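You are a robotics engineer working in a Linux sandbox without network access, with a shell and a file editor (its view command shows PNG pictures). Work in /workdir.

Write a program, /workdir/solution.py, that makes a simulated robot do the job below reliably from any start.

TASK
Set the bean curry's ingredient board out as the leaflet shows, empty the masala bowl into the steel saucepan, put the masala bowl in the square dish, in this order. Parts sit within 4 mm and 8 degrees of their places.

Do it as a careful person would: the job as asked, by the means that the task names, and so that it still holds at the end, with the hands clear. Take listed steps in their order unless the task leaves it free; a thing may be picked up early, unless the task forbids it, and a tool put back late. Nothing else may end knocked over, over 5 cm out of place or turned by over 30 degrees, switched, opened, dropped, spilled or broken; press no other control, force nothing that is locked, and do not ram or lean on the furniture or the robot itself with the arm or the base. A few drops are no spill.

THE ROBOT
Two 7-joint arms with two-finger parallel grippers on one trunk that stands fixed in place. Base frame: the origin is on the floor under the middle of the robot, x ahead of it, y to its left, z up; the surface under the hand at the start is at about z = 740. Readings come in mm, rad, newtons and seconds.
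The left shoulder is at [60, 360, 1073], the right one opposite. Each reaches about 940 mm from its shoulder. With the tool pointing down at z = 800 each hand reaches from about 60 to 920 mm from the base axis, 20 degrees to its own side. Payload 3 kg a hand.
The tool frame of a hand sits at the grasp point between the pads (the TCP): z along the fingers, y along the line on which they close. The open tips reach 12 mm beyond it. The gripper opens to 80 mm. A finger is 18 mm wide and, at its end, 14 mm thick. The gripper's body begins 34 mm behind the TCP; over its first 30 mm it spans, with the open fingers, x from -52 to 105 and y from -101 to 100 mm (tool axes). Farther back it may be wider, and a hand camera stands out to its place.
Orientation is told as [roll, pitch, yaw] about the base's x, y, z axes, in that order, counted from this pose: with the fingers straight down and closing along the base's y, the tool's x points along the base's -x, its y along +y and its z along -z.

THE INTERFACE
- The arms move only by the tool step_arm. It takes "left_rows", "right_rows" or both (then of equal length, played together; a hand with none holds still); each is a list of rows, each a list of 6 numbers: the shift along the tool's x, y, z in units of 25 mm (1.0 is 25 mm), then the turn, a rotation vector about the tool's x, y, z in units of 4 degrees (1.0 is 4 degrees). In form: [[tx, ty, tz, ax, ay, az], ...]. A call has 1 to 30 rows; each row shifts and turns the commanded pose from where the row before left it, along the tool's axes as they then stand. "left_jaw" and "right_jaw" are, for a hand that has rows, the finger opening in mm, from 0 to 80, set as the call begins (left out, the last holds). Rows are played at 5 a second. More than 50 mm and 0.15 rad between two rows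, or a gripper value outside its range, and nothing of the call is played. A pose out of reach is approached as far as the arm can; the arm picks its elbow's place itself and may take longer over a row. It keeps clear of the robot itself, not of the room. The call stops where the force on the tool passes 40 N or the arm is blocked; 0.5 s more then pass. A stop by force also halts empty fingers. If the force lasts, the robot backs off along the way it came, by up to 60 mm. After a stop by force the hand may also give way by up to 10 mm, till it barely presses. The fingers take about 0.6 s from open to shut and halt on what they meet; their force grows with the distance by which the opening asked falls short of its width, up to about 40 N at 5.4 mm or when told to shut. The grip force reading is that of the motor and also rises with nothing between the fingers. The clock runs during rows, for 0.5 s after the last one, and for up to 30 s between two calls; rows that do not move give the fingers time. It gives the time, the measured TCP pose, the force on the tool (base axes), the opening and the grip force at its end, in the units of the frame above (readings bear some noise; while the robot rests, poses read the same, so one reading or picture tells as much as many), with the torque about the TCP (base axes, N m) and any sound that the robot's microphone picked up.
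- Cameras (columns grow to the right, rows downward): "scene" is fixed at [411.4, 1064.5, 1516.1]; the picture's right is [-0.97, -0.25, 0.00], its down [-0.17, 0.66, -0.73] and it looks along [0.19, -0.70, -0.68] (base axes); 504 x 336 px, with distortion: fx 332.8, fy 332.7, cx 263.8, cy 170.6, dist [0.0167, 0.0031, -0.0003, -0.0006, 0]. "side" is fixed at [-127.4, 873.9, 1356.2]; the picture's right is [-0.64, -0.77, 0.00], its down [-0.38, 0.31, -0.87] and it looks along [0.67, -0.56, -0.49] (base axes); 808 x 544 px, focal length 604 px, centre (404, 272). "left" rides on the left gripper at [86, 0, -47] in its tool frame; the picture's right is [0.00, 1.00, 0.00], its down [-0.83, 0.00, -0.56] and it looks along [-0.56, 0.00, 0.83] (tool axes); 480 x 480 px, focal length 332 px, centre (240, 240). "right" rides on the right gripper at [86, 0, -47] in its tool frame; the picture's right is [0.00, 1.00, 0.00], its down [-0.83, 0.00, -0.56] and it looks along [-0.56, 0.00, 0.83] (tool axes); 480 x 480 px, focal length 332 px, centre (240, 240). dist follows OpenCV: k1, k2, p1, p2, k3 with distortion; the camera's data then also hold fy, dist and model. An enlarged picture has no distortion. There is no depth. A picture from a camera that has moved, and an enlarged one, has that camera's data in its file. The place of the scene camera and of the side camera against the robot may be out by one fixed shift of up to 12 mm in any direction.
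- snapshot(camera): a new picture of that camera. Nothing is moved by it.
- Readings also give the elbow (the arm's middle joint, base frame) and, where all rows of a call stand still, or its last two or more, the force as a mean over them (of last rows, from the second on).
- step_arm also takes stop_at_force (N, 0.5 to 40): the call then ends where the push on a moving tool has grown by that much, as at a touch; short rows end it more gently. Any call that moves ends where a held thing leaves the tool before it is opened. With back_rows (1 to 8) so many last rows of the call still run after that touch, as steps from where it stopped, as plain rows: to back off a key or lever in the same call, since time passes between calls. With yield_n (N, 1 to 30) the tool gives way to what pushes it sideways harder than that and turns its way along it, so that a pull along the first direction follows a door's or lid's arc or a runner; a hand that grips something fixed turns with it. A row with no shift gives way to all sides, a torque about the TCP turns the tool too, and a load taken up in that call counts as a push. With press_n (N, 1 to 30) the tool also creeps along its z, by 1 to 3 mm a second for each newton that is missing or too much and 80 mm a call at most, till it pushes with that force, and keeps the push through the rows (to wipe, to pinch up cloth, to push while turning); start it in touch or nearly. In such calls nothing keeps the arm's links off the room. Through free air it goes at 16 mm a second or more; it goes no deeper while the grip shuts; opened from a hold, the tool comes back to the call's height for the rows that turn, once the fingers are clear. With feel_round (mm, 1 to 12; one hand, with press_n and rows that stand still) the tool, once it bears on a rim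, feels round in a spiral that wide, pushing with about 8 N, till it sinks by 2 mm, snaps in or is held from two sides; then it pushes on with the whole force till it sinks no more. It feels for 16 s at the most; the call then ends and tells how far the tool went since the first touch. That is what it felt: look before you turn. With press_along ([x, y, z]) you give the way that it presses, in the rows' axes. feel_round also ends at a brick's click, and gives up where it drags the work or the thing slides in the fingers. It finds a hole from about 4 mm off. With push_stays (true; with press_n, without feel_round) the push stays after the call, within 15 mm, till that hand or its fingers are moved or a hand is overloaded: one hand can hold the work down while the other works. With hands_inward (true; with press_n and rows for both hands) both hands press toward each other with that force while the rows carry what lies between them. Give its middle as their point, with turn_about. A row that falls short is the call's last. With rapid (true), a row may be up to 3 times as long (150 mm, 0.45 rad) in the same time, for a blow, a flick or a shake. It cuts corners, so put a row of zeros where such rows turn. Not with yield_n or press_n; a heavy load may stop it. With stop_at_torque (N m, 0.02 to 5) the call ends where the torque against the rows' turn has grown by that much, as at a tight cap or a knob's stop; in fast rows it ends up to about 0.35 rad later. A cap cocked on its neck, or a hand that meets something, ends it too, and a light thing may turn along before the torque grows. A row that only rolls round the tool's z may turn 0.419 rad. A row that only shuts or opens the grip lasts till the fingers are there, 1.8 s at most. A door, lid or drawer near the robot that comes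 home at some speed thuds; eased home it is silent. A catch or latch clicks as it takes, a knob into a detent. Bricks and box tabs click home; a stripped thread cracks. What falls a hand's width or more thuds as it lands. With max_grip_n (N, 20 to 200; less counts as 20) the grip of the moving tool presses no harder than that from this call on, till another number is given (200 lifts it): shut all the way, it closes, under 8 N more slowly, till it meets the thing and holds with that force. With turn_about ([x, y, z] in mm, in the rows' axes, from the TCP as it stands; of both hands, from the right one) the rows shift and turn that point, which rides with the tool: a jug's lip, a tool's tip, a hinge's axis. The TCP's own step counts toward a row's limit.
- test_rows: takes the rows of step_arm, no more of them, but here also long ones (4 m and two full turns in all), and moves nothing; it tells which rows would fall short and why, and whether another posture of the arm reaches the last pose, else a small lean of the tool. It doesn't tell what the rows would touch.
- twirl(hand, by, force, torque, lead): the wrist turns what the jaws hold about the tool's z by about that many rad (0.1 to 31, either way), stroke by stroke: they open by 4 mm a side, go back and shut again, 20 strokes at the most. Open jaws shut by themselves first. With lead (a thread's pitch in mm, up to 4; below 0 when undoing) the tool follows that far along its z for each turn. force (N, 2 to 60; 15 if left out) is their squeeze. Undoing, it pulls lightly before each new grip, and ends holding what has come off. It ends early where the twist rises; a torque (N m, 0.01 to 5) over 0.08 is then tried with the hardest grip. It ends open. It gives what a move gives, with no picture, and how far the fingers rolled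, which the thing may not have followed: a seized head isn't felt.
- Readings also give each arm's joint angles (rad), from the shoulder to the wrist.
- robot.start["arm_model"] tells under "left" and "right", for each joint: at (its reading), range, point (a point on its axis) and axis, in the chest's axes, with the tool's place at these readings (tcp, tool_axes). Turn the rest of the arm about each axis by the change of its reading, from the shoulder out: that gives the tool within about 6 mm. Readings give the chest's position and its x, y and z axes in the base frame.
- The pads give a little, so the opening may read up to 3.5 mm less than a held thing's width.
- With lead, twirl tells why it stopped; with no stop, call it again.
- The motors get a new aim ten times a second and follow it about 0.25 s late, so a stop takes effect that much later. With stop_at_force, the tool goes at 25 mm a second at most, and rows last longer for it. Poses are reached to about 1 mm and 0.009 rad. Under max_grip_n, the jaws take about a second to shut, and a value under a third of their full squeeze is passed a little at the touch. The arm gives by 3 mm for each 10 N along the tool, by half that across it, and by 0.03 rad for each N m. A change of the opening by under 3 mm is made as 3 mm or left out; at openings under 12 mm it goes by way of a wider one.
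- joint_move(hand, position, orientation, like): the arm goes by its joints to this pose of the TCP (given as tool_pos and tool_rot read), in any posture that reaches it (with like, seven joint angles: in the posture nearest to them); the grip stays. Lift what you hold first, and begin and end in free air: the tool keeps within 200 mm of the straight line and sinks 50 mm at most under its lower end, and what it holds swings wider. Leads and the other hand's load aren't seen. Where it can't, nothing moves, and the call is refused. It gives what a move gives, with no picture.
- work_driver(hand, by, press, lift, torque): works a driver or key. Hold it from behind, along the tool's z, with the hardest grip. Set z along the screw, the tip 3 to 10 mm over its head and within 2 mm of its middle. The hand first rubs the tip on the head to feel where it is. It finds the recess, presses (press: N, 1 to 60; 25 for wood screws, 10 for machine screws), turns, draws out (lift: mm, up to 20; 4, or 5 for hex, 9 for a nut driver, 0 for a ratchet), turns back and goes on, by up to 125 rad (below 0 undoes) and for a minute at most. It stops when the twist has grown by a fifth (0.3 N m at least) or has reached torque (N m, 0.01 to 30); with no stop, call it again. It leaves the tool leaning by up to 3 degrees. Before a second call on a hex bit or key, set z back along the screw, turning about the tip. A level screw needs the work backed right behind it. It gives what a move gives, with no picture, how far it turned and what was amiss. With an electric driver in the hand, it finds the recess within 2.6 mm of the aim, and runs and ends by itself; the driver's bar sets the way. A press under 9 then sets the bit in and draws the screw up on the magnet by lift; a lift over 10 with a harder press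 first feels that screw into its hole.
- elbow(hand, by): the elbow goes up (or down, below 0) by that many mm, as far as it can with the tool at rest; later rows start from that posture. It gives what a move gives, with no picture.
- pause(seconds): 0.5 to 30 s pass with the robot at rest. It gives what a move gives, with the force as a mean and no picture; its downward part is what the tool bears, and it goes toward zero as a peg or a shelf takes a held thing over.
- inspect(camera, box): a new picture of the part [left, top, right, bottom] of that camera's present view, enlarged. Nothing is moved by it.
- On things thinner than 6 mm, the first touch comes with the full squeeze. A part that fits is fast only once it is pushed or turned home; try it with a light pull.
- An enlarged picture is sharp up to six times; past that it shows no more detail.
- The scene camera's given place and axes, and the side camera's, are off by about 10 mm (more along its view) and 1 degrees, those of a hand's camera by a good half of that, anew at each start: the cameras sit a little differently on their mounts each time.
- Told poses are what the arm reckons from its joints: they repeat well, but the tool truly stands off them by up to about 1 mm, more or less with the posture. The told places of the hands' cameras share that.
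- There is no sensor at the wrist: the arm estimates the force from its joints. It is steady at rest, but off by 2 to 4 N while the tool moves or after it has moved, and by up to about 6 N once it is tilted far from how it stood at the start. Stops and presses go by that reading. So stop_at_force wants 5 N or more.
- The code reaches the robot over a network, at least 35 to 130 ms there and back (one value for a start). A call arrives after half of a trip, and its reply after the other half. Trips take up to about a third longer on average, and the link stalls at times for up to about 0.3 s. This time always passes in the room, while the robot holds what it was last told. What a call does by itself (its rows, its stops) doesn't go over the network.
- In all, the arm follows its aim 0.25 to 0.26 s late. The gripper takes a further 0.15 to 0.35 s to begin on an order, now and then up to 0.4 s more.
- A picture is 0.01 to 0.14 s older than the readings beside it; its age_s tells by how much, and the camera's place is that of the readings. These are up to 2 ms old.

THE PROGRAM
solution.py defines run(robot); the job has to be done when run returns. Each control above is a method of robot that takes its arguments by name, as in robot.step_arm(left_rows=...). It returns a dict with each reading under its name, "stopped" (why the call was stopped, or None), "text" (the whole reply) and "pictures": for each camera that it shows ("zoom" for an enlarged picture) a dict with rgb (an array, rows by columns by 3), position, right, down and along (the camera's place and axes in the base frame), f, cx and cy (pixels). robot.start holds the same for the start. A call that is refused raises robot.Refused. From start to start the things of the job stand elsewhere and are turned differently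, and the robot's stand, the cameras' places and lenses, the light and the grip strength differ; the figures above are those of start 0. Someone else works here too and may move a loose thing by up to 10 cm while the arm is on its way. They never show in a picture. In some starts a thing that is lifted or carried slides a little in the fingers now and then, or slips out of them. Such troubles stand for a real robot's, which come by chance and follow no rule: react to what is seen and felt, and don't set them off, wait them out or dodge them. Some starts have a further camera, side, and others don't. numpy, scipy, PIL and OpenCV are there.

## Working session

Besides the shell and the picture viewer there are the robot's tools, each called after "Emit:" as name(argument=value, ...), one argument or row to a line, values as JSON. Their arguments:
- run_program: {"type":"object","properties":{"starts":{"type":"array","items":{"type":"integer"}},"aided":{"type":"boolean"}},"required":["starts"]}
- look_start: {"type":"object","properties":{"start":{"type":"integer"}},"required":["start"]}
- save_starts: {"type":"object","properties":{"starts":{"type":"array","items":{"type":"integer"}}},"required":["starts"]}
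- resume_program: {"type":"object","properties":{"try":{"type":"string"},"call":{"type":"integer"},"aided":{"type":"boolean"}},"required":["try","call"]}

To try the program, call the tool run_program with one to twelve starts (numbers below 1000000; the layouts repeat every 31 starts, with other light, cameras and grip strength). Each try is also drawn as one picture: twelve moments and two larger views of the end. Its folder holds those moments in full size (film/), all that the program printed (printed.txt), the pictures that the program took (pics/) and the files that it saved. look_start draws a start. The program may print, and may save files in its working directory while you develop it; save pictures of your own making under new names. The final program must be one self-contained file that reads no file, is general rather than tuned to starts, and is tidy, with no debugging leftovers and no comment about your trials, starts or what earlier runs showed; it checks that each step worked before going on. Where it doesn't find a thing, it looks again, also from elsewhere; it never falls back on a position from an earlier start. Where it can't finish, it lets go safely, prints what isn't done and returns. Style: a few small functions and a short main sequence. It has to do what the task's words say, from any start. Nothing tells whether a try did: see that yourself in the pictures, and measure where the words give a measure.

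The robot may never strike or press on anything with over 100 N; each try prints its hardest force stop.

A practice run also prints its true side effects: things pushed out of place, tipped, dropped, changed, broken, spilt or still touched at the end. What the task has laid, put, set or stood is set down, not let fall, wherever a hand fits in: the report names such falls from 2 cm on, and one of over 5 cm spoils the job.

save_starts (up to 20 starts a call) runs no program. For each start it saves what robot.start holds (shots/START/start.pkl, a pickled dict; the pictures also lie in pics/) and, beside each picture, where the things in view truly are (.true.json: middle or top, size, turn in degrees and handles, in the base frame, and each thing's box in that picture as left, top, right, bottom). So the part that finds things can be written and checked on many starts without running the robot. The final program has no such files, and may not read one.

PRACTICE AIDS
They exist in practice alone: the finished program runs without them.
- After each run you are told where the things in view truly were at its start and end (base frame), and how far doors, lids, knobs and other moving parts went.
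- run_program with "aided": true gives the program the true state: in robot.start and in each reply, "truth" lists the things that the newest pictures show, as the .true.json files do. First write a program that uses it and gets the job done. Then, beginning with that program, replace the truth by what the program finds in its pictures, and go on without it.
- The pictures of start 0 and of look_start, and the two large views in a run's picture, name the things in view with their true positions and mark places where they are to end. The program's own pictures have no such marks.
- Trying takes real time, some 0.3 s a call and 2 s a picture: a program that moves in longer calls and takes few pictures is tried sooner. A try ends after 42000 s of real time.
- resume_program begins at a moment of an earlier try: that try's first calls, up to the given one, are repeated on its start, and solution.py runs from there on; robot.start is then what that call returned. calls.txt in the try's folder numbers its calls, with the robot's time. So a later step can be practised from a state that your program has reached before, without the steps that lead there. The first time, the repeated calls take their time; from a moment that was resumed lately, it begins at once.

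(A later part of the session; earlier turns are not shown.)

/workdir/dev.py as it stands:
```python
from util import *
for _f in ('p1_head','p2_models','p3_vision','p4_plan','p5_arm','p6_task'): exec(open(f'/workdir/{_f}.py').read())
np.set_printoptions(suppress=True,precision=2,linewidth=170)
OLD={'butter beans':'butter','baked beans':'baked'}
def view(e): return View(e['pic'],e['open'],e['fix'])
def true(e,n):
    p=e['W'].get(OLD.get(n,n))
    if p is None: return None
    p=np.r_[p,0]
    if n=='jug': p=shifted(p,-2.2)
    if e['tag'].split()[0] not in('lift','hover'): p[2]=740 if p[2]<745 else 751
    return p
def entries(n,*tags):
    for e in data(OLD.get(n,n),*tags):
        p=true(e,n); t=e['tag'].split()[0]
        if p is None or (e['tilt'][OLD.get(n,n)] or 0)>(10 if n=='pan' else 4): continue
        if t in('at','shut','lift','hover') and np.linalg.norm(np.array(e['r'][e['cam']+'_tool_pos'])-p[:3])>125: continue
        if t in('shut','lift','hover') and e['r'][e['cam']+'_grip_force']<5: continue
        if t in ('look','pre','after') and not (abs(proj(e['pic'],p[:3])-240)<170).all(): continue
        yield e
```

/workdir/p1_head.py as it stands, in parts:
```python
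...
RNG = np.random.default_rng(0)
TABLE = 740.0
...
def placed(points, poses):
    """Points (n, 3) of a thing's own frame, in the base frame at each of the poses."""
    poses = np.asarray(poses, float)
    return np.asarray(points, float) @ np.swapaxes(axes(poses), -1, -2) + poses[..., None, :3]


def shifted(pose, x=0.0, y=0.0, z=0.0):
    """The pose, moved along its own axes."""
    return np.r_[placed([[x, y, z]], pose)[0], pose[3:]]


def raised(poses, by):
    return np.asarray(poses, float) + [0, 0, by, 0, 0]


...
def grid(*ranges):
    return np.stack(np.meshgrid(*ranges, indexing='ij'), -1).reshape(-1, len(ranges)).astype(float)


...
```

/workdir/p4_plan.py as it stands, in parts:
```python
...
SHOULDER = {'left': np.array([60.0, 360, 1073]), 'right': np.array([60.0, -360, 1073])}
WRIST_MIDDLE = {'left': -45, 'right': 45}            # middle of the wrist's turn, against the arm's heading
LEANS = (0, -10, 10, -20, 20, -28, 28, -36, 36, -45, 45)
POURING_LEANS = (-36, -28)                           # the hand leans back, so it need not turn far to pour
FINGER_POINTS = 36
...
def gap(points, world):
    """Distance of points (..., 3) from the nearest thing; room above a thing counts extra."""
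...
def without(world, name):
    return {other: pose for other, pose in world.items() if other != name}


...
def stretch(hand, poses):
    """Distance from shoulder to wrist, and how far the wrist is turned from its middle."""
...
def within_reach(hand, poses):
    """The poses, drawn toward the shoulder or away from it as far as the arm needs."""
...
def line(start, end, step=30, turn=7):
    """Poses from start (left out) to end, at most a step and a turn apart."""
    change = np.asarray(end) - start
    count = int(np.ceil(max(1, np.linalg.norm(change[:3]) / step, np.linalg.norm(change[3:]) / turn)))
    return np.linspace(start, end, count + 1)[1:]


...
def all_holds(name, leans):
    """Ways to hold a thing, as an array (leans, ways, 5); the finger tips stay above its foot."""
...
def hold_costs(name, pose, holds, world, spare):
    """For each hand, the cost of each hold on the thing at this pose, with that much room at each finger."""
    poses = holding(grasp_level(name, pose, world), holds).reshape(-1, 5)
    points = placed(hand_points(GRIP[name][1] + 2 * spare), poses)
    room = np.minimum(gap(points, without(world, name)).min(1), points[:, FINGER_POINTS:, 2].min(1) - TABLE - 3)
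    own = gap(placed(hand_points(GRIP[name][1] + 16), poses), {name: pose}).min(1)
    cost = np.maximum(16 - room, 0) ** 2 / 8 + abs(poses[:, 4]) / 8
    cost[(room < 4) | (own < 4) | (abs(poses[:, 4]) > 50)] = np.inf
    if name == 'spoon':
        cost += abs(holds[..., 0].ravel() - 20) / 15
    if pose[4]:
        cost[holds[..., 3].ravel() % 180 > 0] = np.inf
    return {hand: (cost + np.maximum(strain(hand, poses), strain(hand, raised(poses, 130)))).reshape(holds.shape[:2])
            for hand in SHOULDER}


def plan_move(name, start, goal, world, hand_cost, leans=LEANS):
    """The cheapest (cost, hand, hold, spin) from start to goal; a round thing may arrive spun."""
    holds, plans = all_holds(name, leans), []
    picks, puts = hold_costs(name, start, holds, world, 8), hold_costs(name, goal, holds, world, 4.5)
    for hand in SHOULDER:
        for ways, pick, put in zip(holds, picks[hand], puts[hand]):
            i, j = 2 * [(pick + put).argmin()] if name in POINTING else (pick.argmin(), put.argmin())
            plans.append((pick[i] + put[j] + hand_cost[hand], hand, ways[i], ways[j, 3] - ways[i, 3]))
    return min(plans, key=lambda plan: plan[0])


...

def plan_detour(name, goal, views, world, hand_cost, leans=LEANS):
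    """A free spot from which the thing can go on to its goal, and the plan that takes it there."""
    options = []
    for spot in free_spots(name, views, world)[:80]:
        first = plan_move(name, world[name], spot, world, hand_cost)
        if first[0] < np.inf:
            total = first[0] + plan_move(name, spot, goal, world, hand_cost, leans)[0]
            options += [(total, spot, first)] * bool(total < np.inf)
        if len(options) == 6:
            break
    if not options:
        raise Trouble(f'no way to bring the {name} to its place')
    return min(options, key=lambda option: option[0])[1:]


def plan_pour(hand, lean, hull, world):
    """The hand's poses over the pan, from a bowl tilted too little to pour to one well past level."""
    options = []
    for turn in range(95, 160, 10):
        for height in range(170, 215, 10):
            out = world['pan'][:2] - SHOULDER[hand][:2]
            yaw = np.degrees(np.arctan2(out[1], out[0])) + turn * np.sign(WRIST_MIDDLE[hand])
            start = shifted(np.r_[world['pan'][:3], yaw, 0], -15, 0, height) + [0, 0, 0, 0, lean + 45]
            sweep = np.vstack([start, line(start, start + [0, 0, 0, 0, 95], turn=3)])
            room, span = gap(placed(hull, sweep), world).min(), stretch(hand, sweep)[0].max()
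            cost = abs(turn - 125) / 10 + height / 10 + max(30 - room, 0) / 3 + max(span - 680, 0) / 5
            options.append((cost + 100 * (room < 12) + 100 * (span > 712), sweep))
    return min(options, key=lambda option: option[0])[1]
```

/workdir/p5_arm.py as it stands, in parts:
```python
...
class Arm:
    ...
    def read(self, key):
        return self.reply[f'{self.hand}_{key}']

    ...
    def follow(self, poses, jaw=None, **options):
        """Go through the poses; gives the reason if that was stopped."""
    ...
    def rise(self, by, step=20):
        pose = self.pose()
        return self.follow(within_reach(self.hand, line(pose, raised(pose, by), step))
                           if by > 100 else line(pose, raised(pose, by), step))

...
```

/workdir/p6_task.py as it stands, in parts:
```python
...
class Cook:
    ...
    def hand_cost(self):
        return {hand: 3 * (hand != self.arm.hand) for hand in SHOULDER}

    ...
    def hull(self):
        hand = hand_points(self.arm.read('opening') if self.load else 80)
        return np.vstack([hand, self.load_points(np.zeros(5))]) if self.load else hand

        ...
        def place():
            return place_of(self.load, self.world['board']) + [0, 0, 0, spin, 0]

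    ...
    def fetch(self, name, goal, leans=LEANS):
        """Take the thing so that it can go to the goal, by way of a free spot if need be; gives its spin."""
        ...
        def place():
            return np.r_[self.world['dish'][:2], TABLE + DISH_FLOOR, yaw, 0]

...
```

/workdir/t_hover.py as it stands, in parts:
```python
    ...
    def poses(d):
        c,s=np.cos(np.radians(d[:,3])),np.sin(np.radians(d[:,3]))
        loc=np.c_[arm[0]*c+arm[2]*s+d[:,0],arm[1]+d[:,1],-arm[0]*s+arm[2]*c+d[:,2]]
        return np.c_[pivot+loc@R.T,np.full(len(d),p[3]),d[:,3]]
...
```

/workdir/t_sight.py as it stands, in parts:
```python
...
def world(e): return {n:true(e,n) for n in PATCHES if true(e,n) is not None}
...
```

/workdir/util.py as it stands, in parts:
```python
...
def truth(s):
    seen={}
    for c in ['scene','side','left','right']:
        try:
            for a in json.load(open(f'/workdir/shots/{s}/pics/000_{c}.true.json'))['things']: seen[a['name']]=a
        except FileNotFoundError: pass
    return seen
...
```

```bash
cd /workdir && cat p6_task.py p9_dev.py t_plan2.py
```

```text
# ---------------------------------------------------------------- the job

SURVEY = {'left': [(420, 170, 1150, 0, 0), (680, 200, 1130, 0, 12), (680, 520, 1130, 0, 12), (420, 560, 1150, 0, 0)],
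          'right': [(420, -80, 1150, 0, 0), (680, -110, 1130, 0, 12), (680, -400, 1130, 0, 12),
                    (420, -400, 1150, 0, 0)]}
TRIES = 6


class Cook:
    """What is known of the table, and the steps of the job."""

    def __init__(self, robot):
        self.arms = {hand: Arm(robot, hand) for hand in SHOULDER}
        self.arm = self.arms['right']
        self.world, self.views = {}, {}
        self.seated, self.emptied = [], False
        self.load = self.hold = self.origin = None

    # Getting about

    def use(self, hand):
        if self.arm.hand != hand:
            self.travel(PARK[self.arm.hand], 80)
            self.arm = self.arms[hand]

    def hand_cost(self):
        return {hand: 3 * (hand != self.arm.hand) for hand in SHOULDER}

    def load_points(self, hand_pose):
        """The hull of what is carried, with the hand at this pose."""
        lean = np.r_[0, 0, 0, self.hold[3:]]
        return placed((body(self.load) - self.hold[:3]) @ axes(lean), hand_pose)

    def hull(self):
        hand = hand_points(self.arm.read('opening') if self.load else 80)
        return np.vstack([hand, self.load_points(np.zeros(5))]) if self.load else hand

    def travel(self, pose, jaw=None):
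        hand, world = self.arm.hand, without(self.world, self.load)
        self.arm.move(route(hand, self.arm.pose(), unwound(hand, pose), self.hull(), world), jaw)
        if self.load:
            self.check_grip()

    # Looking

    def survey(self):
        """Look over the whole table with both hands and find everything that is not yet set out."""
        for hand in ('left', 'right'):
            self.use(hand)
            self.views[hand] = []
            for pose in SURVEY[hand]:
                self.travel(pose, 80)
                self.views[hand].append(self.arm.look())
        if 'board' not in self.world:
            self.world['leaflet'] = find_large('leaflet', self.all_views())[0]
            self.calibrate()
        self.world['leaflet'] = find_large('leaflet', self.all_views())[0]
        for name in SOLID:
            if name not in self.seated:
                poses = [find(name, self.all_views(), self.world, lying=lying) for lying in {False, name in TALL}]
                self.world[name] = max(poses, key=lambda found: found[1])[0]

    def all_views(self):
        return [view.remount(self.arms[hand].mount) for hand in self.views for view in self.views[hand]]

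    def calibrate(self):
        """Measure the board, and by it how each hand's camera sits on its mount."""
        board = find_large('board', self.all_views())[0]
        for hand in ('right', 'left'):
            self.use(hand)
            out, views = board[:2] - SHOULDER[hand][:2], []
            target = np.r_[board[:2] - out * max(0, 1 - 620 / np.linalg.norm(out)), TABLE + BOARD_TOP]
            middle = np.degrees(np.arctan2(out[1], out[0])) + WRIST_MIDDLE[hand]
            for turn, distance, lean in ((-125, 340, 15), (-45, 280, -15), (35, 340, 34), (120, 320, 5)):
                yaw = middle + turn * np.sign(WRIST_MIDDLE[hand])
                self.travel(look_pose(hand, target, self.world, distance, yaw, lean, 1 / 8)[0])
                views.append(self.arm.look())
            fits = [fit_board(views, board + [0, 0, 0, flip, 0], (20, 12, 7, 4, 2.5, 2), True) for flip in (0, 180)]
            board, self.arm.mount, support = max(fits, key=lambda fit: fit[2])
            if support < .6:
                raise Trouble('the board was not made out')
        self.world['board'] = board

    def measure_board(self, views):
        """Follow the board, which slides easily; gives whether its edges were found."""
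        for view in views[-1:]:
            for name in self.world.keys() & SOLID.keys() - {self.load}:
                view.hide(placed(body(name, 2), self.world[name]))
            if self.load:
                view.hide(self.load_points(self.arm.pose()))
        board, _, support = fit_board(views, self.world['board'])
        if support > .5:
            self.move_board(board)
        return support > .5

    def move_board(self, board):
        self.world['board'] = board
        self.world.update({name: place_of(name, board) for name in self.seated})

    def find_board_again(self):
        """Look at the whole board from high up, after it was not where it had been."""
        old, views = self.world['board'], []
        for turn in (-50, 50):
            yaw = self.arm.pose()[3] + turn
            self.travel(look_pose(self.arm.hand, old[:3], self.world, 420, yaw, 15, 1 / 8)[0], 80)
            views.append(self.arm.look())
        guess = find_large('board', views)[0]
        guess[3] = old[3] + wrapped(2 * (guess[3] - old[3])) / 2
        board, _, support = fit_board(views, guess, (20, 12, 7, 4, 2.5, 2))
        if support > .4:
            self.move_board(board)

    def look_at(self, name, lean, turn):
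        """One close look from above; gives the thing's pose, or None."""
        target = shifted(self.world[name], z=90 if name == 'pan' else 30)
        looks = {hand: look_pose(hand, target, self.world, 240, arm.pose()[3] + turn, lean)
                 for hand, arm in self.arms.items()}
        self.use(min(looks, key=lambda hand: looks[hand][1] + self.hand_cost()[hand]))
        self.travel(looks[self.arm.hand][0], 80)
        view = self.arm.look()
        pose = sight(name, view, self.world)
        if pose is not None and name == 'jug':
            pose, margin = jug_turn(self.arm.zoom(view, shifted(pose, z=60), 65), pose)
            pose = pose if margin > .15 else None
        self.follow_neighbours(name, view)
        if pose is not None:
            self.world[name] = pose
            if over_board(pose, self.world['board']):
                self.measure_board([view])
            if np.linalg.norm(shifted(pose, z=30)[:2] - target[:2]) < 30:
                return pose

    def follow_neighbours(self, name, view):
        """Note where other things in full view have gone, if they are no longer at their places."""
        for other in self.world.keys() & SOLID.keys() - {name, *self.seated}:
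            if view.shows(view.project(placed(body(other), self.world[other]))).all():
                pose, score = find(other, [view], self.world, 130)
                if score > .4 and np.linalg.norm((pose - self.world[other])[:2]) > 25:
                    self.world[other] = pose

    def locate(self, name):
        """The thing's exact pose: look where it was, then from other sides, then over the whole table."""
        for _ in range(2):
            for lean, turn in ((34, 0), (25, 120), (15, -120)):
                pose = self.look_at(name, lean, turn)
                if pose is not None:
                    return pose
            self.survey()
        raise Trouble(f'the {name} was not found')

    def confirm(self, name):
        """Measure the thing once more from where the hand is; it must not have been moved."""
        view = self.arm.look()
        if self.load:
            view.hide(self.load_points(self.arm.pose()))
        old, new = self.world[name], sight(name, view, self.world)
        if new is None or np.linalg.norm((new - old)[:2]) > LEEWAY.get(name, (7,))[0]:
            raise Trouble(f'the {name} is no longer where it was')
        self.world[name] = new if name == 'spoon' else np.r_[new[:3], old[3:]]

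    # Handling

    def check_grip(self):
        if self.arm.read('grip_force') < 8 or abs(self.arm.read('opening') - GRIP[self.load][1]) > 5.5:
            raise Trouble(f'the {self.load} is not in the hand')

    def pick(self, name, hand, hold):
        def grasp():
            return unwound(hand, holding(grasp_level(name, self.world[name], self.world), hold))

        self.use(hand)
        self.travel(raised(grasp(), 70), GRIP[name][1] + 16)
        self.confirm(name)
        self.arm.move(line(self.arm.pose(), raised(grasp(), 55)))
        self.arm.move(line(self.arm.pose(), grasp()), stop_at_force=6)
        self.arm.set_jaw(GRIP[name][1] - 8)
        self.load, self.origin = name, self.world[name]
        self.hold = hold_of(self.origin, self.arm.pose())
        self.check_grip()
        self.arm.rise(35, 12)
        self.arm.rest()
        self.check_grip()

    def hand_over(self, pose, height=0):
        return unwound(self.arm.hand, raised(holding(grasp_level(self.load, pose, self.world), self.hold), height))

    def lower(self, pose):
        """Lower the load to this pose by touch; gives how much too high it stays."""
        target = self.hand_over(pose)
        self.arm.move(line(self.arm.pose(), raised(target, 14), 10))
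        self.arm.follow(line(self.arm.pose(), raised(target, 0 if self.load == 'spoon' else -5), 3), stop_at_force=5)
        self.check_grip()
        return self.arm.pose()[2] - target[2]

    def release(self, pose):
        self.arm.set_jaw(self.arm.read('opening') + 10)
        self.world[self.load], self.load = pose, None
        self.arm.rise(70)

    def set_down(self, pose):
        self.travel(self.hand_over(pose, 25))
        self.lower(pose)
        self.release(pose)

    def seat(self, spin):
        """Put the load into its pocket, easing it in if it lands on the rim."""
        def place():
            return place_of(self.load, self.world['board']) + [0, 0, 0, spin, 0]

        views = []
        for height in (80, 22):
            self.travel(self.hand_over(place(), height))
            views.append(self.arm.look())
            if not self.measure_board(views):
                raise BoardMoved('the board is no longer where it was')
        seat_level = self.hand_over(place())[2]
        if self.lower(place()) > 3.5 and self.load != 'spoon':
            self.arm.press_down()
            if self.arm.pose()[2] > seat_level + 3.5:
                self.arm.press_down(feel_round=4)
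            if self.arm.pose()[2] > seat_level + 3.5:
                raise Trouble(f'the {self.load} did not go into its pocket')
        self.release(place())

    def let_go(self):
        """Put back what is held, or else open the hand, and get clear."""
        if self.load and self.arm.read('grip_force') > 8:
            try:
                self.arm.rise(20)
                back = resting(self.load, np.r_[self.origin[:4], 0], self.world)
                return self.set_down(back)
            except Trouble:
                pose = self.arm.pose()
                self.arm.follow(line(pose, raised(pose, TABLE - pose[2]), 5), stop_at_force=5)
        if self.load:
            self.world[self.load][:2] = self.load_points(self.arm.pose()).mean(0)[:2]
            self.arm.set_jaw(GRIP[self.load][1] + 16)
            self.load = None
        self.arm.rise(70)

    def fetch(self, name, goal, leans=LEANS):
        """Take the thing so that it can go to the goal, by way of a free spot if need be; gives its spin."""
        for _ in range(3):
            pose = self.world[name]
            cost, hand, hold, spin = plan_move(name, pose, goal, self.world, self.hand_cost(), leans)
            if cost < np.inf and not pose[4] and not over_board(pose, self.world['board']):
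                self.pick(name, hand, hold)
                return spin
            spot, (_, hand, hold, spin) = plan_detour(name, goal, self.all_views(), self.world, self.hand_cost(), leans)
            self.pick(name, hand, hold)
            self.origin = spot + [0, 0, 0, spin, 0]
            self.set_down(self.origin)
            self.locate(name)
        raise Trouble(f'the {name} could not be brought within reach')

    def pour(self):
        """Tip the bowl over the pan and shake it until it is seen to be empty."""
        arm = self.arm
        sweep = plan_pour(arm.hand, self.hold[4], self.hull(), without(self.world, 'bowl'))
        entry = within_reach(arm.hand, line(sweep[0] - [0, 0, 0, 0, 45], sweep[0], turn=5))
        upright = within_reach(arm.hand, sweep[:1] - [0, 0, 0, 0, 45])
        self.travel(upright[0])
        arm.move(entry)
        try:
            self.confirm('pan')
            arm.move(sweep)
            for _ in range(3):
                arm.move(np.array([shifted(sweep[-1], 12 * way, 0, 8 * way) for way in [1, -1] * 5 + [0]]))
                self.check_grip()
                if not self.masala_left():
                    self.emptied = True
                    break
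        finally:
            if arm.read('grip_force') > 8:
                arm.move(np.vstack([line(arm.pose(), sweep[0]), entry[::-1], upright]))
        if not self.emptied:
            raise Trouble('the masala sticks in the bowl')

    def masala_left(self):
        view = self.arm.look()
        inside = np.vstack([ring(21 + z / 5, z, 60) for z in range(4, 32, 2)])
        pixels = view.project(placed((inside - self.hold[:3]) @ axes(np.r_[0, 0, 0, self.hold[3:]]), self.arm.pose()))
        red, _, bright = sample(view.tint, pixels)[view.shows(pixels)].T
        return ((red > .33) & (bright < -.2)).mean() > .03

    # The steps

    def is_set(self, name):
        off = self.world[name] - place_of(name, self.world['board'])
        return np.linalg.norm(off[:2]) < 3 and not off[4] and (name not in POINTING or abs(wrapped(off[3])) < 5)

    def set_out(self, name):
        self.locate(name)
        if not self.is_set(name):
            self.seat(self.fetch(name, place_of(name, self.world['board'])))
            self.locate(name)
        if not self.is_set(name):
            raise Trouble(f'the {name} is not at its place')
        self.seated.append(name)

    def empty_bowl_into_dish(self):
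        for name in ('pan', 'dish', 'bowl'):
            self.locate(name)

        def place():
            return np.r_[self.world['dish'][:2], TABLE + DISH_FLOOR, yaw, 0]

        yaw = self.world['bowl'][3]
        spin = self.fetch('bowl', place(), POURING_LEANS)
        yaw += spin
        if not self.emptied:
            self.pour()
        self.travel(self.hand_over(place(), 75))
        self.confirm('dish')
        if abs(self.lower(place())) > 6:
            raise Trouble('the bowl did not come down on the dish')
        self.release(place())

    def persist(self, step, *args):
        """Try a step until it works, tidying up after each trouble."""
        for attempt in range(TRIES):
            try:
                return step(*args)
            except Trouble as trouble:
                print(f'Trouble: {trouble}.')
                self.let_go()
                if attempt == TRIES - 1:
                    raise
                if isinstance(trouble, BoardMoved):
                    self.find_board_again()


def run(robot):
    cook = Cook(robot)
    steps = [('look over the table', cook.survey)]
    steps += [(f'set out the {name}', cook.set_out, name) for name in PLACES]
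    steps += [('empty the masala bowl and put it in the dish', cook.empty_bowl_into_dish)]
    try:
        while steps:
            cook.persist(*steps[0][1:])
            steps.pop(0)
        cook.travel(PARK[cook.arm.hand], 80)
    except (Trouble, robot.Refused) as trouble:
        print(f'Stopped: {trouble}.')
    print('Not done: ' + ', '.join(step[0] for step in steps) if steps else 'Done.')


# ---- dev hooks
import pickle, sys, time, traceback
np.set_printoptions(suppress=True, precision=1, linewidth=200)
LOG = []; NOTES = open('notes.txt', 'w'); COOK = []
def note(*a): print(COOK[0].arm.reply['time'] if COOK else '', *a, file=NOTES, flush=True)
def hook(cls, name, show):
    f = getattr(cls, name) if cls else globals()[name]
    def g(*a, **k):
        try: r = f(*a, **k)
        except Trouble as t: note(name, 'TROUBLE', t); raise
        s = show(a, k, r)
        if s is not None: note(name, *s)
        return r
    setattr(cls, name, g) if cls else globals().__setitem__(name, g)
_vi = View.__init__
def vi(self, picture, opening, mount, green=None):
    _vi(self, picture, opening, mount, green); c = COOK[0]
    LOG.append(dict(tag=sys._getframe(2).f_code.co_name, pic={**picture, 'rgb': cv2.imencode('.jpg', picture['rgb'], [1, 97])[1]}, open=opening, fix=mount.copy(), green=green, t=c.arm.reply['time'],
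                    hand=c.arm.hand, pose=c.arm.pose(), world={k: v.copy() for k, v in c.world.items()}, load=c.load, hold=c.hold, seated=list(c.seated)))
View.__init__ = vi
hook(Cook, '__init__', lambda a, k, r: COOK.append(a[0]))
hook(None, 'sight', lambda a, k, r: (len(LOG) - 1, a[0], r, 'd', None if r is None else (r - a[2][a[0]])[:2]))
hook(None, 'jug_turn', lambda a, k, r: (r[0][3], round(r[1], 2)))
hook(None, 'fit_board', lambda a, k, r: (len(LOG) - 1, r[0][[0, 1, 3]], round(r[2], 2)))
hook(Cook, 'pick', lambda a, k, r: (*a[1:], a[0].hold, a[0].arm.read('opening'), a[0].arm.read('grip_force')))
hook(Cook, 'lower', lambda a, k, r: (round(r, 1),))
hook(Arm, 'press_down', lambda a, k, r: (k, a[0].pose(), str(a[0].reply['stopped'])[30:70]))
hook(Cook, 'is_set', lambda a, k, r: (a[1], (a[0].world[a[1]] - place_of(a[1], a[0].world['board']))[:4]) if over_board(a[0].world[a[1]], a[0].world['board']) else None)
hook(Cook, 'masala_left', lambda a, k, r: (len(LOG) - 1, r))
hook(None, 'plan_detour', lambda a, k, r: (a[0], r[0]))
hook(None, 'plan_pour', lambda a, k, r: (r[0],))
hook(Arm, 'follow', lambda a, k, r: (a[1][-1], a[0].pose(), r, [l for l in a[0].reply['text'].split('\n') if 'short' in l or 'sound' in l]) if (r and 'stop_at_force' not in k) or 'sound' in a[0].reply['text'] or 'short' in a[0].reply['text'] else None)
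_run = run
def run(robot):
    try: _run(robot)
    finally: pickle.dump(LOG, open('log.pkl', 'wb'))
from dev import *
import time
N2={'butter':'butter beans','baked':'baked beans'}
P0={}; exec(open('plan0.py').read(),P0); LF=pickle.load(open('leaflets.pkl','rb'))
def layout(i):
    W={N2.get(k,k):np.r_[v,0] for k,v in P0['world_from_truth'](truth(i).values()).items()}; W['leaflet']=np.r_[np.ravel(LF[i] if not isinstance(LF[i],tuple) else LF[i][0])[:4],0]
    for k in W: W[k][2]=740
    return W
if __name__=='__main__':
  t=time.time()
  for i in range(31):
    W=layout(i); out=[]; h='left'
    for n in [*PLACES,'bowl']:
        if n not in W: out.append(n+' missing'); continue
        goal=place_of(n,W['board']) if n!='bowl' else np.r_[W['dish'][:2],744,0,0]
        c,h,hold,spin=plan_move(n,W[n],goal,W,{k:3*(k!=h) for k in SHOULDER},POURING_LEANS if n=='bowl' else LEANS)
        if c>24: out.append(f'{n} {h[0]} {c:.0f}')
        W[n]=goal
    hull=np.vstack([hand_points(57),(body('bowl')-hold[:3])@axes(np.r_[0,0,0,hold[3:]])]); sw=plan_pour(h,hold[4],hull,without(W,'bowl'))
    print(i,out,h[0],hold[4],'pour z',sw[0,2],'turn',round(sw[0,3]-np.degrees(np.arctan2(*(W['pan'][:2]-SHOULDER[h][:2])[::-1]))),'room',gap(placed(hull,sw),without(W,'bowl')).min().round(),'span',stretch(h,sw)[0].max().round())
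  print(time.time()-t)
```

```bash
cd /workdir; cat dev.py util.py; ls runs; ls runs/009*
```

```text
from util import *
for _f in ('p1_head','p2_models','p3_vision','p4_plan','p5_arm','p6_task'): exec(open(f'/workdir/{_f}.py').read())
np.set_printoptions(suppress=True,precision=2,linewidth=170)
OLD={'butter beans':'butter','baked beans':'baked'}
def view(e): return View(e['pic'],e['open'],e['fix'])
def true(e,n):
    p=e['W'].get(OLD.get(n,n))
    if p is None: return None
    p=np.r_[p,0]
    if n=='jug': p=shifted(p,-2.2)
    if e['tag'].split()[0] not in('lift','hover'): p[2]=740 if p[2]<745 else 751
    return p
def entries(n,*tags):
    for e in data(OLD.get(n,n),*tags):
        p=true(e,n); t=e['tag'].split()[0]
        if p is None or (e['tilt'][OLD.get(n,n)] or 0)>(10 if n=='pan' else 4): continue
        if t in('at','shut','lift','hover') and np.linalg.norm(np.array(e['r'][e['cam']+'_tool_pos'])-p[:3])>125: continue
        if t in('shut','lift','hover') and e['r'][e['cam']+'_grip_force']<5: continue
        if t in ('look','pre','after') and not (abs(proj(e['pic'],p[:3])-240)<170).all(): continue
        yield e
import pickle,cv2,numpy as np,json
def load(run,name='log.pkl'):
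    import glob
    d=glob.glob(f'/workdir/runs/{int(run):03d}_*')[0]
    return pickle.load(open(d+'/'+name,'rb'))
def sheet(ims,cols,name,size=None):
    ims=[cv2.resize(i,size,interpolation=cv2.INTER_AREA) if size else i for i in ims]
    while len(ims)%cols: ims.append(ims[0]*0)
    cv2.imwrite('/workdir/v/'+name+'.png',np.vstack([np.hstack(ims[i:i+cols]) for i in range(0,len(ims),cols)])[:,:,::-1])
def proj(pic,P):
    d=np.atleast_2d(P)-pic['position']; z=d@pic['along']
    return np.c_[pic['cx']+pic['f']*(d@pic['right'])/z,pic['cy']+pic['f']*(d@pic['down'])/z]
def rect(pic,c,yaw,z,w,h,s):
    X,Y=np.meshgrid(np.arange(-w,w,s),np.arange(h,-h,-s))
    a=np.radians(yaw)
    P=np.c_[c[0]+X.ravel()*np.cos(a)-Y.ravel()*np.sin(a),c[1]+X.ravel()*np.sin(a)+Y.ravel()*np.cos(a),X.ravel()*0+z]
    u=proj(pic,P).reshape(*X.shape,2).astype(np.float32)-0.5
    return cv2.remap(pic['rgb'],u[...,0],u[...,1],cv2.INTER_LINEAR)
def truth(s):
    seen={}
    for c in ['scene','side','left','right']:
        try:
            for a in json.load(open(f'/workdir/shots/{s}/pics/000_{c}.true.json'))['things']: seen[a['name']]=a
        except FileNotFoundError: pass
    return seen
def start(s): return pickle.load(open(f'/workdir/shots/{s}/start.pkl','rb'))
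def data(name,*tags):
    with open(f'/workdir/data/{name}.pkl','rb') as f:
        while True:
            try: e=pickle.load(f)
            except EOFError: return
            if not tags or e['tag'].split()[0] in tags: yield e
tile=sheet
003_start0
004_start0
005_start0
006_start0
007_start1
007_start8
008_start0
008_start11
009_start20
009_start8
010_start32
010_start33
010_start34
010_start35
010_start37
010_start38
010_start40
010_start41
010_start43
010_start44
010_start45
010_start46
runs/009_start20:
calls.txt
film
film.png
log.pkl
pics
printed.txt
solution.py

runs/009_start8:
calls.txt
film
film.png
log.pkl
pics
printed.txt
solution.py
```

```bash
cd /workdir && python3 t_plan2.py
```

```text
0 [] l -28.0 pour z 950.0 turn -155 room 25.0 span 708.0
1 ['bowl r 27'] r -28.0 pour z 950.0 turn 115 room 25.0 span 610.0
2 [] l -28.0 pour z 950.0 turn -135 room 25.0 span 685.0
3 [] l -28.0 pour z 950.0 turn -135 room 25.0 span 820.0
4 ['bowl l 26'] l -28.0 pour z 950.0 turn -135 room 25.0 span 772.0
5 ['jug l inf', 'bowl r 27'] r -28.0 pour z 950.0 turn 125 room 25.0 span 604.0
6 [] l -28.0 pour z 950.0 turn -135 room 25.0 span 742.0
7 ['bowl r 27'] r -28.0 pour z 950.0 turn 125 room 25.0 span 624.0
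8 ['jug l inf', 'salt l inf', 'bowl r 27'] r -28.0 pour z 950.0 turn 125 room 25.0 span 680.0
9 [] l -28.0 pour z 950.0 turn -135 room 25.0 span 870.0
10 [] l -28.0 pour z 950.0 turn -135 room 25.0 span 763.0
11 ['spoon l 32', 'bowl r 27'] r -28.0 pour z 950.0 turn 145 room 25.0 span 610.0
12 ['bowl r 27'] r -28.0 pour z 950.0 turn 125 room 25.0 span 674.0
13 ['spoon l 24'] l -28.0 pour z 950.0 turn -105 room 15.0 span 819.0
14 [] l -28.0 pour z 950.0 turn -135 room 25.0 span 853.0
15 ['bowl r 27'] r -28.0 pour z 950.0 turn 125 room 25.0 span 593.0
16 ['jug l 30', 'bowl r 27'] r -28.0 pour z 950.0 turn 125 room 25.0 span 618.0
17 ['spoon l 47', 'bowl r 27'] r -28.0 pour z 950.0 turn 125 room 25.0 span 609.0
18 ['spoon l 25'] l -28.0 pour z 950.0 turn -125 room 25.0 span 684.0
19 ['bowl r 27'] r -28.0 pour z 950.0 turn 125 room 25.0 span 461.0
20 ['bowl r 27'] r -28.0 pour z 950.0 turn 125 room 25.0 span 569.0
21 ['bowl r 27'] r -28.0 pour z 950.0 turn 125 room 25.0 span 497.0
22 ['bowl r 30'] r -28.0 pour z 950.0 turn 125 room 25.0 span 503.0
23 ['spoon l 29', 'bowl r 27'] r -28.0 pour z 950.0 turn 125 room 25.0 span 591.0
24 ['bowl l 26'] l -28.0 pour z 950.0 turn -135 room 25.0 span 852.0
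25 ['bowl r 27'] r -28.0 pour z 950.0 turn 125 room 25.0 span 578.0
26 ['bowl r 27'] r -28.0 pour z 950.0 turn 125 room 25.0 span 528.0
27 [] l -28.0 pour z 950.0 turn -135 room 25.0 span 762.0
28 ['jug l inf', 'spoon l 24', 'bowl r 27'] r -28.0 pour z 950.0 turn 125 room 25.0 span 593.0
29 ['spoon l 24', 'bowl r 27'] r -28.0 pour z 950.0 turn 125 room 25.0 span 567.0
30 [] l -28.0 pour z 950.0 turn -135 room 25.0 span 709.0
43.637040853500366
```

```bash
cd /workdir && python3 -c "
from util import *
for s in (0,5,8,28):
    t=truth(s)
    for k,v in t.items():
        if any(w in k for w in ('pan','bowl','dish')): print(s,k,{a:b for a,b in v.items() if a not in('box','name')})
"; cat plan0.py | sed -n 1,40p | grep -n -i "world_from_truth" -A14; tail -30 runs/009_start20/printed.txt | cut -c1-220
```

```text
0 chilli dish {'centre': [757.0, 471.0, 755.0], 'size': [56.0, 56.0, 30.0], 'yaw': 178.0, 'tilt': 0, 'foot_top_z': [740.0, 770.0]}
0 masala bowl {'centre': [654.0, -31.0, 757.0], 'size': [58.0, 57.0, 35.0], 'yaw': 20.0, 'tilt': 0, 'foot_top_z': [740.0, 775.0]}
0 steel saucepan {'centre': [733.0, -226.0, 795.0], 'size': [292.0, 162.0, 95.0], 'yaw': -19.0, 'tilt': 0, 'foot_top_z': [748.0, 843.0]}
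5 chilli dish {'centre': [621.0, 490.0, 755.0], 'size': [56.0, 56.0, 30.0], 'yaw': 151.0, 'tilt': 0, 'foot_top_z': [740.0, 770.0]}
5 masala bowl {'centre': [508.0, -213.0, 757.0], 'size': [58.0, 57.0, 35.0], 'yaw': -45.0, 'tilt': 0, 'foot_top_z': [740.0, 775.0]}
5 steel saucepan {'centre': [778.0, -366.0, 795.0], 'size': [292.0, 162.0, 95.0], 'yaw': -83.0, 'tilt': 0, 'foot_top_z': [747.0, 843.0]}
8 chilli dish {'centre': [681.0, 328.0, 755.0], 'size': [56.0, 56.0, 30.0], 'yaw': -15.0, 'tilt': 0, 'foot_top_z': [740.0, 770.0]}
8 masala bowl {'centre': [553.0, -346.0, 757.0], 'size': [58.0, 57.0, 35.0], 'yaw': -113.0, 'tilt': 0, 'foot_top_z': [740.0, 775.0]}
8 steel saucepan {'centre': [864.0, -492.0, 788.0], 'size': [292.0, 162.0, 95.0], 'yaw': -74.0, 'tilt': 6, 'foot_top_z': [723.0, 853.0]}
28 chilli dish {'centre': [709.0, 561.0, 755.0], 'size': [56.0, 56.0, 30.0], 'yaw': 161.0, 'tilt': 0, 'foot_top_z': [740.0, 770.0]}
28 masala bowl {'centre': [568.0, -203.0, 757.0], 'size': [58.0, 57.0, 35.0], 'yaw': -39.0, 'tilt': 0, 'foot_top_z': [740.0, 775.0]}
28 steel saucepan {'centre': [825.0, -313.0, 792.0], 'size': [292.0, 162.0, 95.0], 'yaw': 10.0, 'tilt': 6, 'foot_top_z': [731.0, 852.0]}
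28 square dish {'centre': [553.0, -374.0, 746.0], 'size': [100.0, 100.0, 12.0], 'yaw': -98.0, 'tilt': 0, 'foot_top_z': [740.0, 752.0]}
A [ 468. -251.  765.   70.  -35.] 40.96917906713841 10.0079875413727
56.8 28.9 {'centre': [468.0, -251.0, 757.0], 'yaw': 111.0, 'tilt': 0, 'foot_top_z': [740.0, 775.0]} (array([  33.,   23.,  -21.,  145.,  105.,   37., -155.]), array([ 241., -278., 1332.]), array([ 414., -288.,  980.]))
(array([   7.,   54.,  -23.,   62.,   40.,   96., -145.]), array([ 362., -355., 1198.]), array([ 742., -424., 1127.]))
45 (array([  38.,   40.,  -42.,   99.,   24.,   47., -138.]), array([ 290., -249., 1277.]), array([ 640., -304., 1108.])) [0.5, 1.2, 1.4]
65 (array([  53.,   44.,  -53.,  109.,   14.,   28., -125.]), array([ 267., -195., 1264.]), array([ 599., -273., 1068.])) [0.4, -0.1, -0.9]
80 (array([  63.,   55.,  -62.,  112.,   10.,   19., -115.]), array([ 253., -144., 1224.]), array([ 579., -258., 1036.])) [-0.5, -0.5, -1.1]
95 (array([  71.,   71.,  -70.,  114.,   11.,   14., -105.]), array([ 234.,  -94., 1149.]), array([ 563., -246.,  998.])) [-1.6, -0.3, -0.1]
110 (array([ 76.,  88., -76., 115.,  12.,  14., -94.]), array([ 213.,  -72., 1063.]), array([ 554., -240.,  964.])) [-2.3, -1.1, 0.6]
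125 (array([ 78.,  98., -79., 113., -10.,  18., -67.]), array([ 203.,  -73., 1011.]), array([ 557., -231.,  948.])) [-5.0, -2.2, 0.2]
135 (array([ 78.,  99., -78., 109., -30.,  27., -48.]), array([ 206.,  -75., 1009.]), array([ 566., -214.,  936.])) [-5.4, -2.5, -1.8]
{'centre': [746.0, -348.0, 908.0], 'yaw': 168.0, 'tilt': 1, 'foot_top_z': [890.0, 925.0]}
go right [ 528. -421.  765.   70.  -35.] err [ 0.2  0.2  3.4 -0.1 -0. ] stopped in row 7 (right hand): the force on the tool changed by as much as was asked; the commanded pose now lies on the row's line, as far along as
{'centre': [727.0, -400.0, 789.0], 'yaw': -99.0, 'tilt': 8, 'foot_top_z': [719.0, 859.0]}
{'centre': [527.0, -421.0, 761.0], 'yaw': 111.0, 'tilt': 0, 'foot_top_z': [744.0, 779.0]}
```

View /workdir/runs/009_start20/film.png

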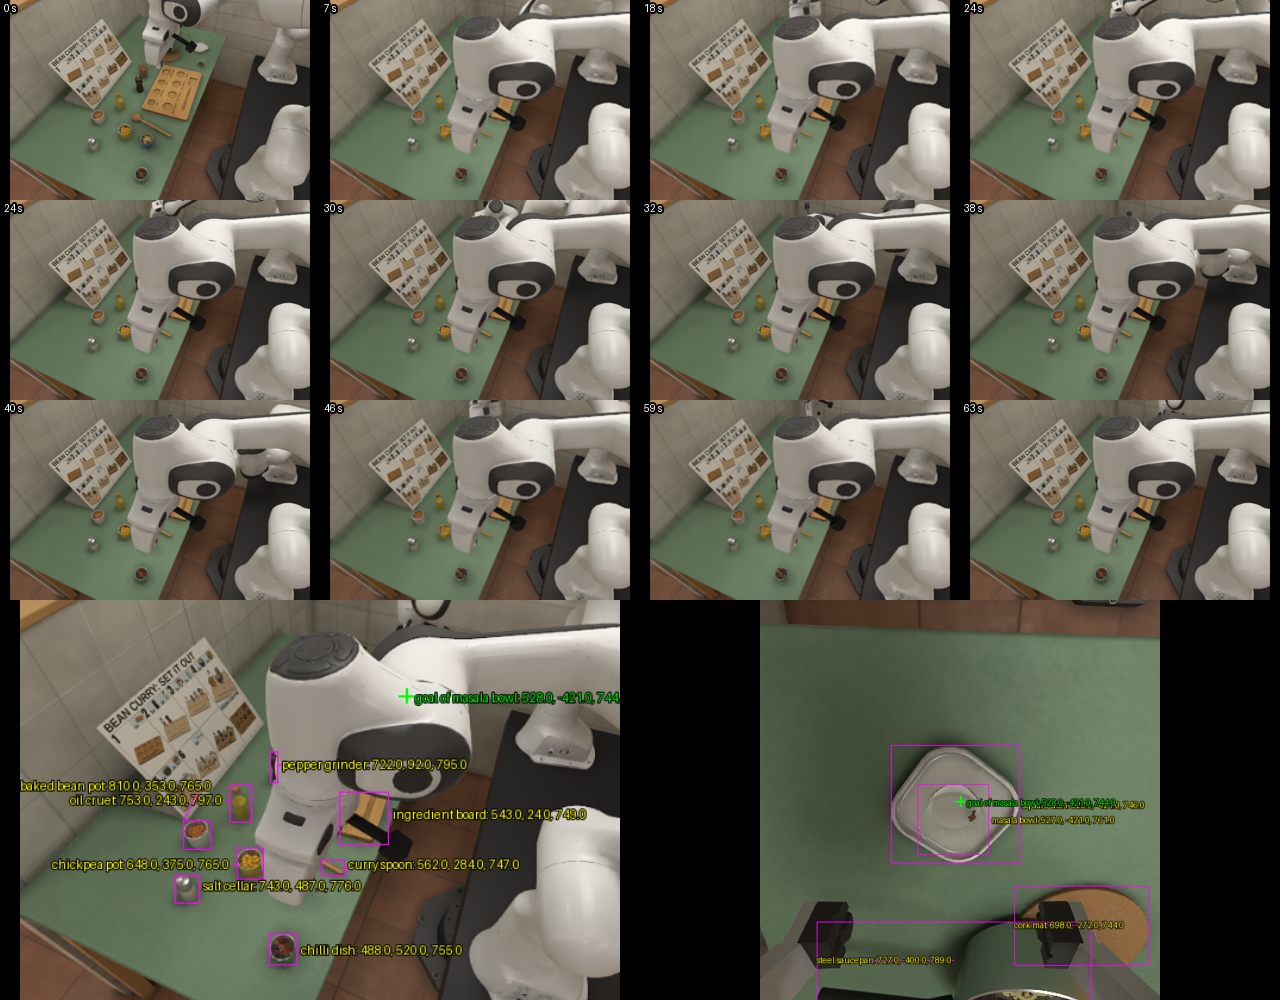

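```bash
cd /workdir && python3 - <<'E'
import re
def sub(f,a,b):
    s=open(f).read(); assert s.count(a)==1,(f,a,s.count(a)); open(f,'w').write(s.replace(a,b))
sub('p4_plan.py',"POURING_LEANS = (-36, -28)                           # the hand leans back, so it need not turn far to pour",
"POURING_LEAN = -35                                   # the hand leans back, so it need not turn far to pour")
sub('p4_plan.py',"""    room = np.minimum(gap(points, without(world, name)).min(1), points[:, FINGER_POINTS:, 2].min(1) - TABLE - 3)
""","""    room = np.minimum(gap(points, without(world, name)).min(1), 2 * (points[:, FINGER_POINTS:, 2].min(1) - TABLE - 3))
""")
sub('p4_plan.py',"""    cost = np.maximum(16 - room, 0) ** 2 / 8 + abs(poses[:, 4]) / 8
""","""    cost = np.maximum(16 - room, 0) ** 2 / 8 + abs(poses[:, 4]) / 8 + RNG.random(len(poses))
""")
s=open('p4_plan.py').read()
i=s.index('def plan_pour')
s=s[:i]+'''def plan_pour(hand, hull, world):
    """The hand's poses over the pan, from a bowl tilted too little to pour to one well past level."""
    options, out = [], world['pan'][:2] - SHOULDER[hand][:2]
    for turn, height in grid(range(95, 160, 10), range(165, 200, 10)):
        yaw = np.degrees(np.arctan2(out[1], out[0])) + turn * np.sign(WRIST_MIDDLE[hand])
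        start = shifted(np.r_[world['pan'][:3], yaw, 0], -15, 0, height) + [0, 0, 0, 0, POURING_LEAN + 45]
        sweep = np.vstack([start, line(start, start + [0, 0, 30, 0, 95], turn=3)])
        room, span = gap(placed(hull, sweep), world).min(), stretch(hand, sweep)[0].max()
        cost = abs(turn - 125) / 10 + height / 10 + max(22 - room, 0) / 3 + max(span - 680, 0) / 5
        options.append((cost + 100 * (room < 12) + 100 * (span > 712), sweep))
    return min(options, key=lambda option: option[0])[1]
'''
open('p4_plan.py','w').write(s)
sub('p4_plan.py',"""def plan_move(name, start, goal, world, hand_cost, leans=LEANS):
    \"\"\"The cheapest (cost, hand, hold, spin) from start to goal; a round thing may arrive spun.\"\"\"
    holds, plans = all_holds(name, leans), []
""","""def plan_move(name, start, goal, world, hand_cost, pouring=False):
    \"\"\"The cheapest (cost, hand, hold, spin) from start to goal; a round thing may arrive spun.\"\"\"
    holds, plans = all_holds(name, [POURING_LEAN] if pouring else LEANS), []
    hands = [min(SHOULDER, key=lambda hand: np.linalg.norm(world['pan'][:3] - SHOULDER[hand]))] if pouring else SHOULDER
""")
sub('p4_plan.py',"""    for hand in SHOULDER:
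        for ways, pick""","""    for hand in hands:
        for ways, pick""")
sub('p4_plan.py',"def plan_detour(name, goal, views, world, hand_cost, leans=LEANS):","def plan_detour(name, goal, views, world, hand_cost, pouring):")
sub('p4_plan.py',"world, hand_cost, leans)[0]","world, hand_cost, pouring)[0]")
sub('p5_arm.py',"""        return self.follow(within_reach(self.hand, line(pose, raised(pose, by), step))
                           if by > 100 else line(pose, raised(pose, by), step))""","""        self.follow(line(pose, raised(pose, by), step))""")
sub('p6_task.py',"def fetch(self, name, goal, leans=LEANS):","def fetch(self, name, goal, pouring=False):")
sub('p6_task.py',"self.hand_cost(), leans)\n            if cost","self.hand_cost(), pouring)\n            if cost")
sub('p6_task.py',"self.hand_cost(), leans)\n            self.pick","self.hand_cost(), pouring)\n            self.pick")
sub('p6_task.py',"plan_pour(arm.hand, self.hold[4], self.hull()","plan_pour(arm.hand, self.hull()")
sub('p6_task.py',"self.fetch('bowl', place(), POURING_LEANS)","self.fetch('bowl', place(), not self.emptied)")
sub('t_plan2.py',"POURING_LEANS if n=='bowl' else LEANS","n=='bowl'")
sub('t_plan2.py',"plan_pour(h,hold[4],hull","plan_pour(h,hull")
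E
python3 t_plan2.py
```

```text
0 ['bowl r 42'] r -35.0 pour z 915.0 turn 125 room 36.0 span 533.0
1 ['bowl r 47'] r -35.0 pour z 915.0 turn 125 room 23.0 span 613.0
2 ['bowl r 30'] r -35.0 pour z 915.0 turn 125 room 36.0 span 553.0
3 ['bowl r 35'] r -35.0 pour z 915.0 turn 115 room 28.0 span 663.0
4 ['bowl r 30'] r -35.0 pour z 915.0 turn 125 room 36.0 span 557.0
5 ['jug l inf', 'bowl r 30'] r -35.0 pour z 915.0 turn 125 room 36.0 span 614.0
6 ['bowl r 32'] r -35.0 pour z 915.0 turn 125 room 36.0 span 525.0
7 ['bowl r 30'] r -35.0 pour z 915.0 turn 125 room 36.0 span 635.0
8 ['jug l inf', 'salt l inf', 'bowl r 30'] r -35.0 pour z 915.0 turn 125 room 36.0 span 691.0
9 ['bowl r 30'] r -35.0 pour z 915.0 turn 125 room 36.0 span 668.0
10 ['bowl r 30'] r -35.0 pour z 915.0 turn 125 room 36.0 span 631.0
11 ['spoon l 32', 'bowl r 30'] r -35.0 pour z 925.0 turn 125 room 24.0 span 632.0
12 ['bowl r 30'] r -35.0 pour z 915.0 turn 125 room 36.0 span 685.0
13 ['spoon l 26', 'bowl r 34'] r -35.0 pour z 915.0 turn 125 room 24.0 span 589.0
14 ['bowl r 30'] r -35.0 pour z 915.0 turn 125 room 36.0 span 618.0
15 ['bowl r 30'] r -35.0 pour z 915.0 turn 125 room 36.0 span 604.0
16 ['jug l 31', 'bowl r 30'] r -35.0 pour z 915.0 turn 125 room 36.0 span 628.0
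17 ['spoon l 47', 'bowl r 30'] r -35.0 pour z 915.0 turn 125 room 36.0 span 620.0
18 ['spoon l 27', 'bowl r 38'] r -35.0 pour z 915.0 turn 125 room 36.0 span 459.0
19 ['bowl r 30'] r -35.0 pour z 915.0 turn 125 room 36.0 span 471.0
20 ['bowl r 30'] r -35.0 pour z 915.0 turn 125 room 36.0 span 579.0
21 ['bowl r 34'] r -35.0 pour z 915.0 turn 125 room 36.0 span 507.0
22 ['bowl r 36'] r -35.0 pour z 915.0 turn 125 room 36.0 span 513.0
23 ['spoon l 30', 'bowl r 30'] r -35.0 pour z 915.0 turn 125 room 36.0 span 602.0
24 ['bowl r 30'] r -35.0 pour z 915.0 turn 125 room 36.0 span 589.0
25 ['bowl r 31'] r -35.0 pour z 915.0 turn 125 room 36.0 span 589.0
26 ['bowl r 33'] r -35.0 pour z 915.0 turn 125 room 36.0 span 539.0
27 ['bowl r 30'] r -35.0 pour z 915.0 turn 125 room 35.0 span 608.0
28 ['jug l inf', 'spoon l 26', 'bowl r 30'] r -35.0 pour z 915.0 turn 125 room 36.0 span 604.0
29 ['spoon l 25', 'bowl r 30'] r -35.0 pour z 915.0 turn 125 room 36.0 span 578.0
30 ['bowl r 32'] r -35.0 pour z 915.0 turn 125 room 36.0 span 526.0
45.84362864494324
```

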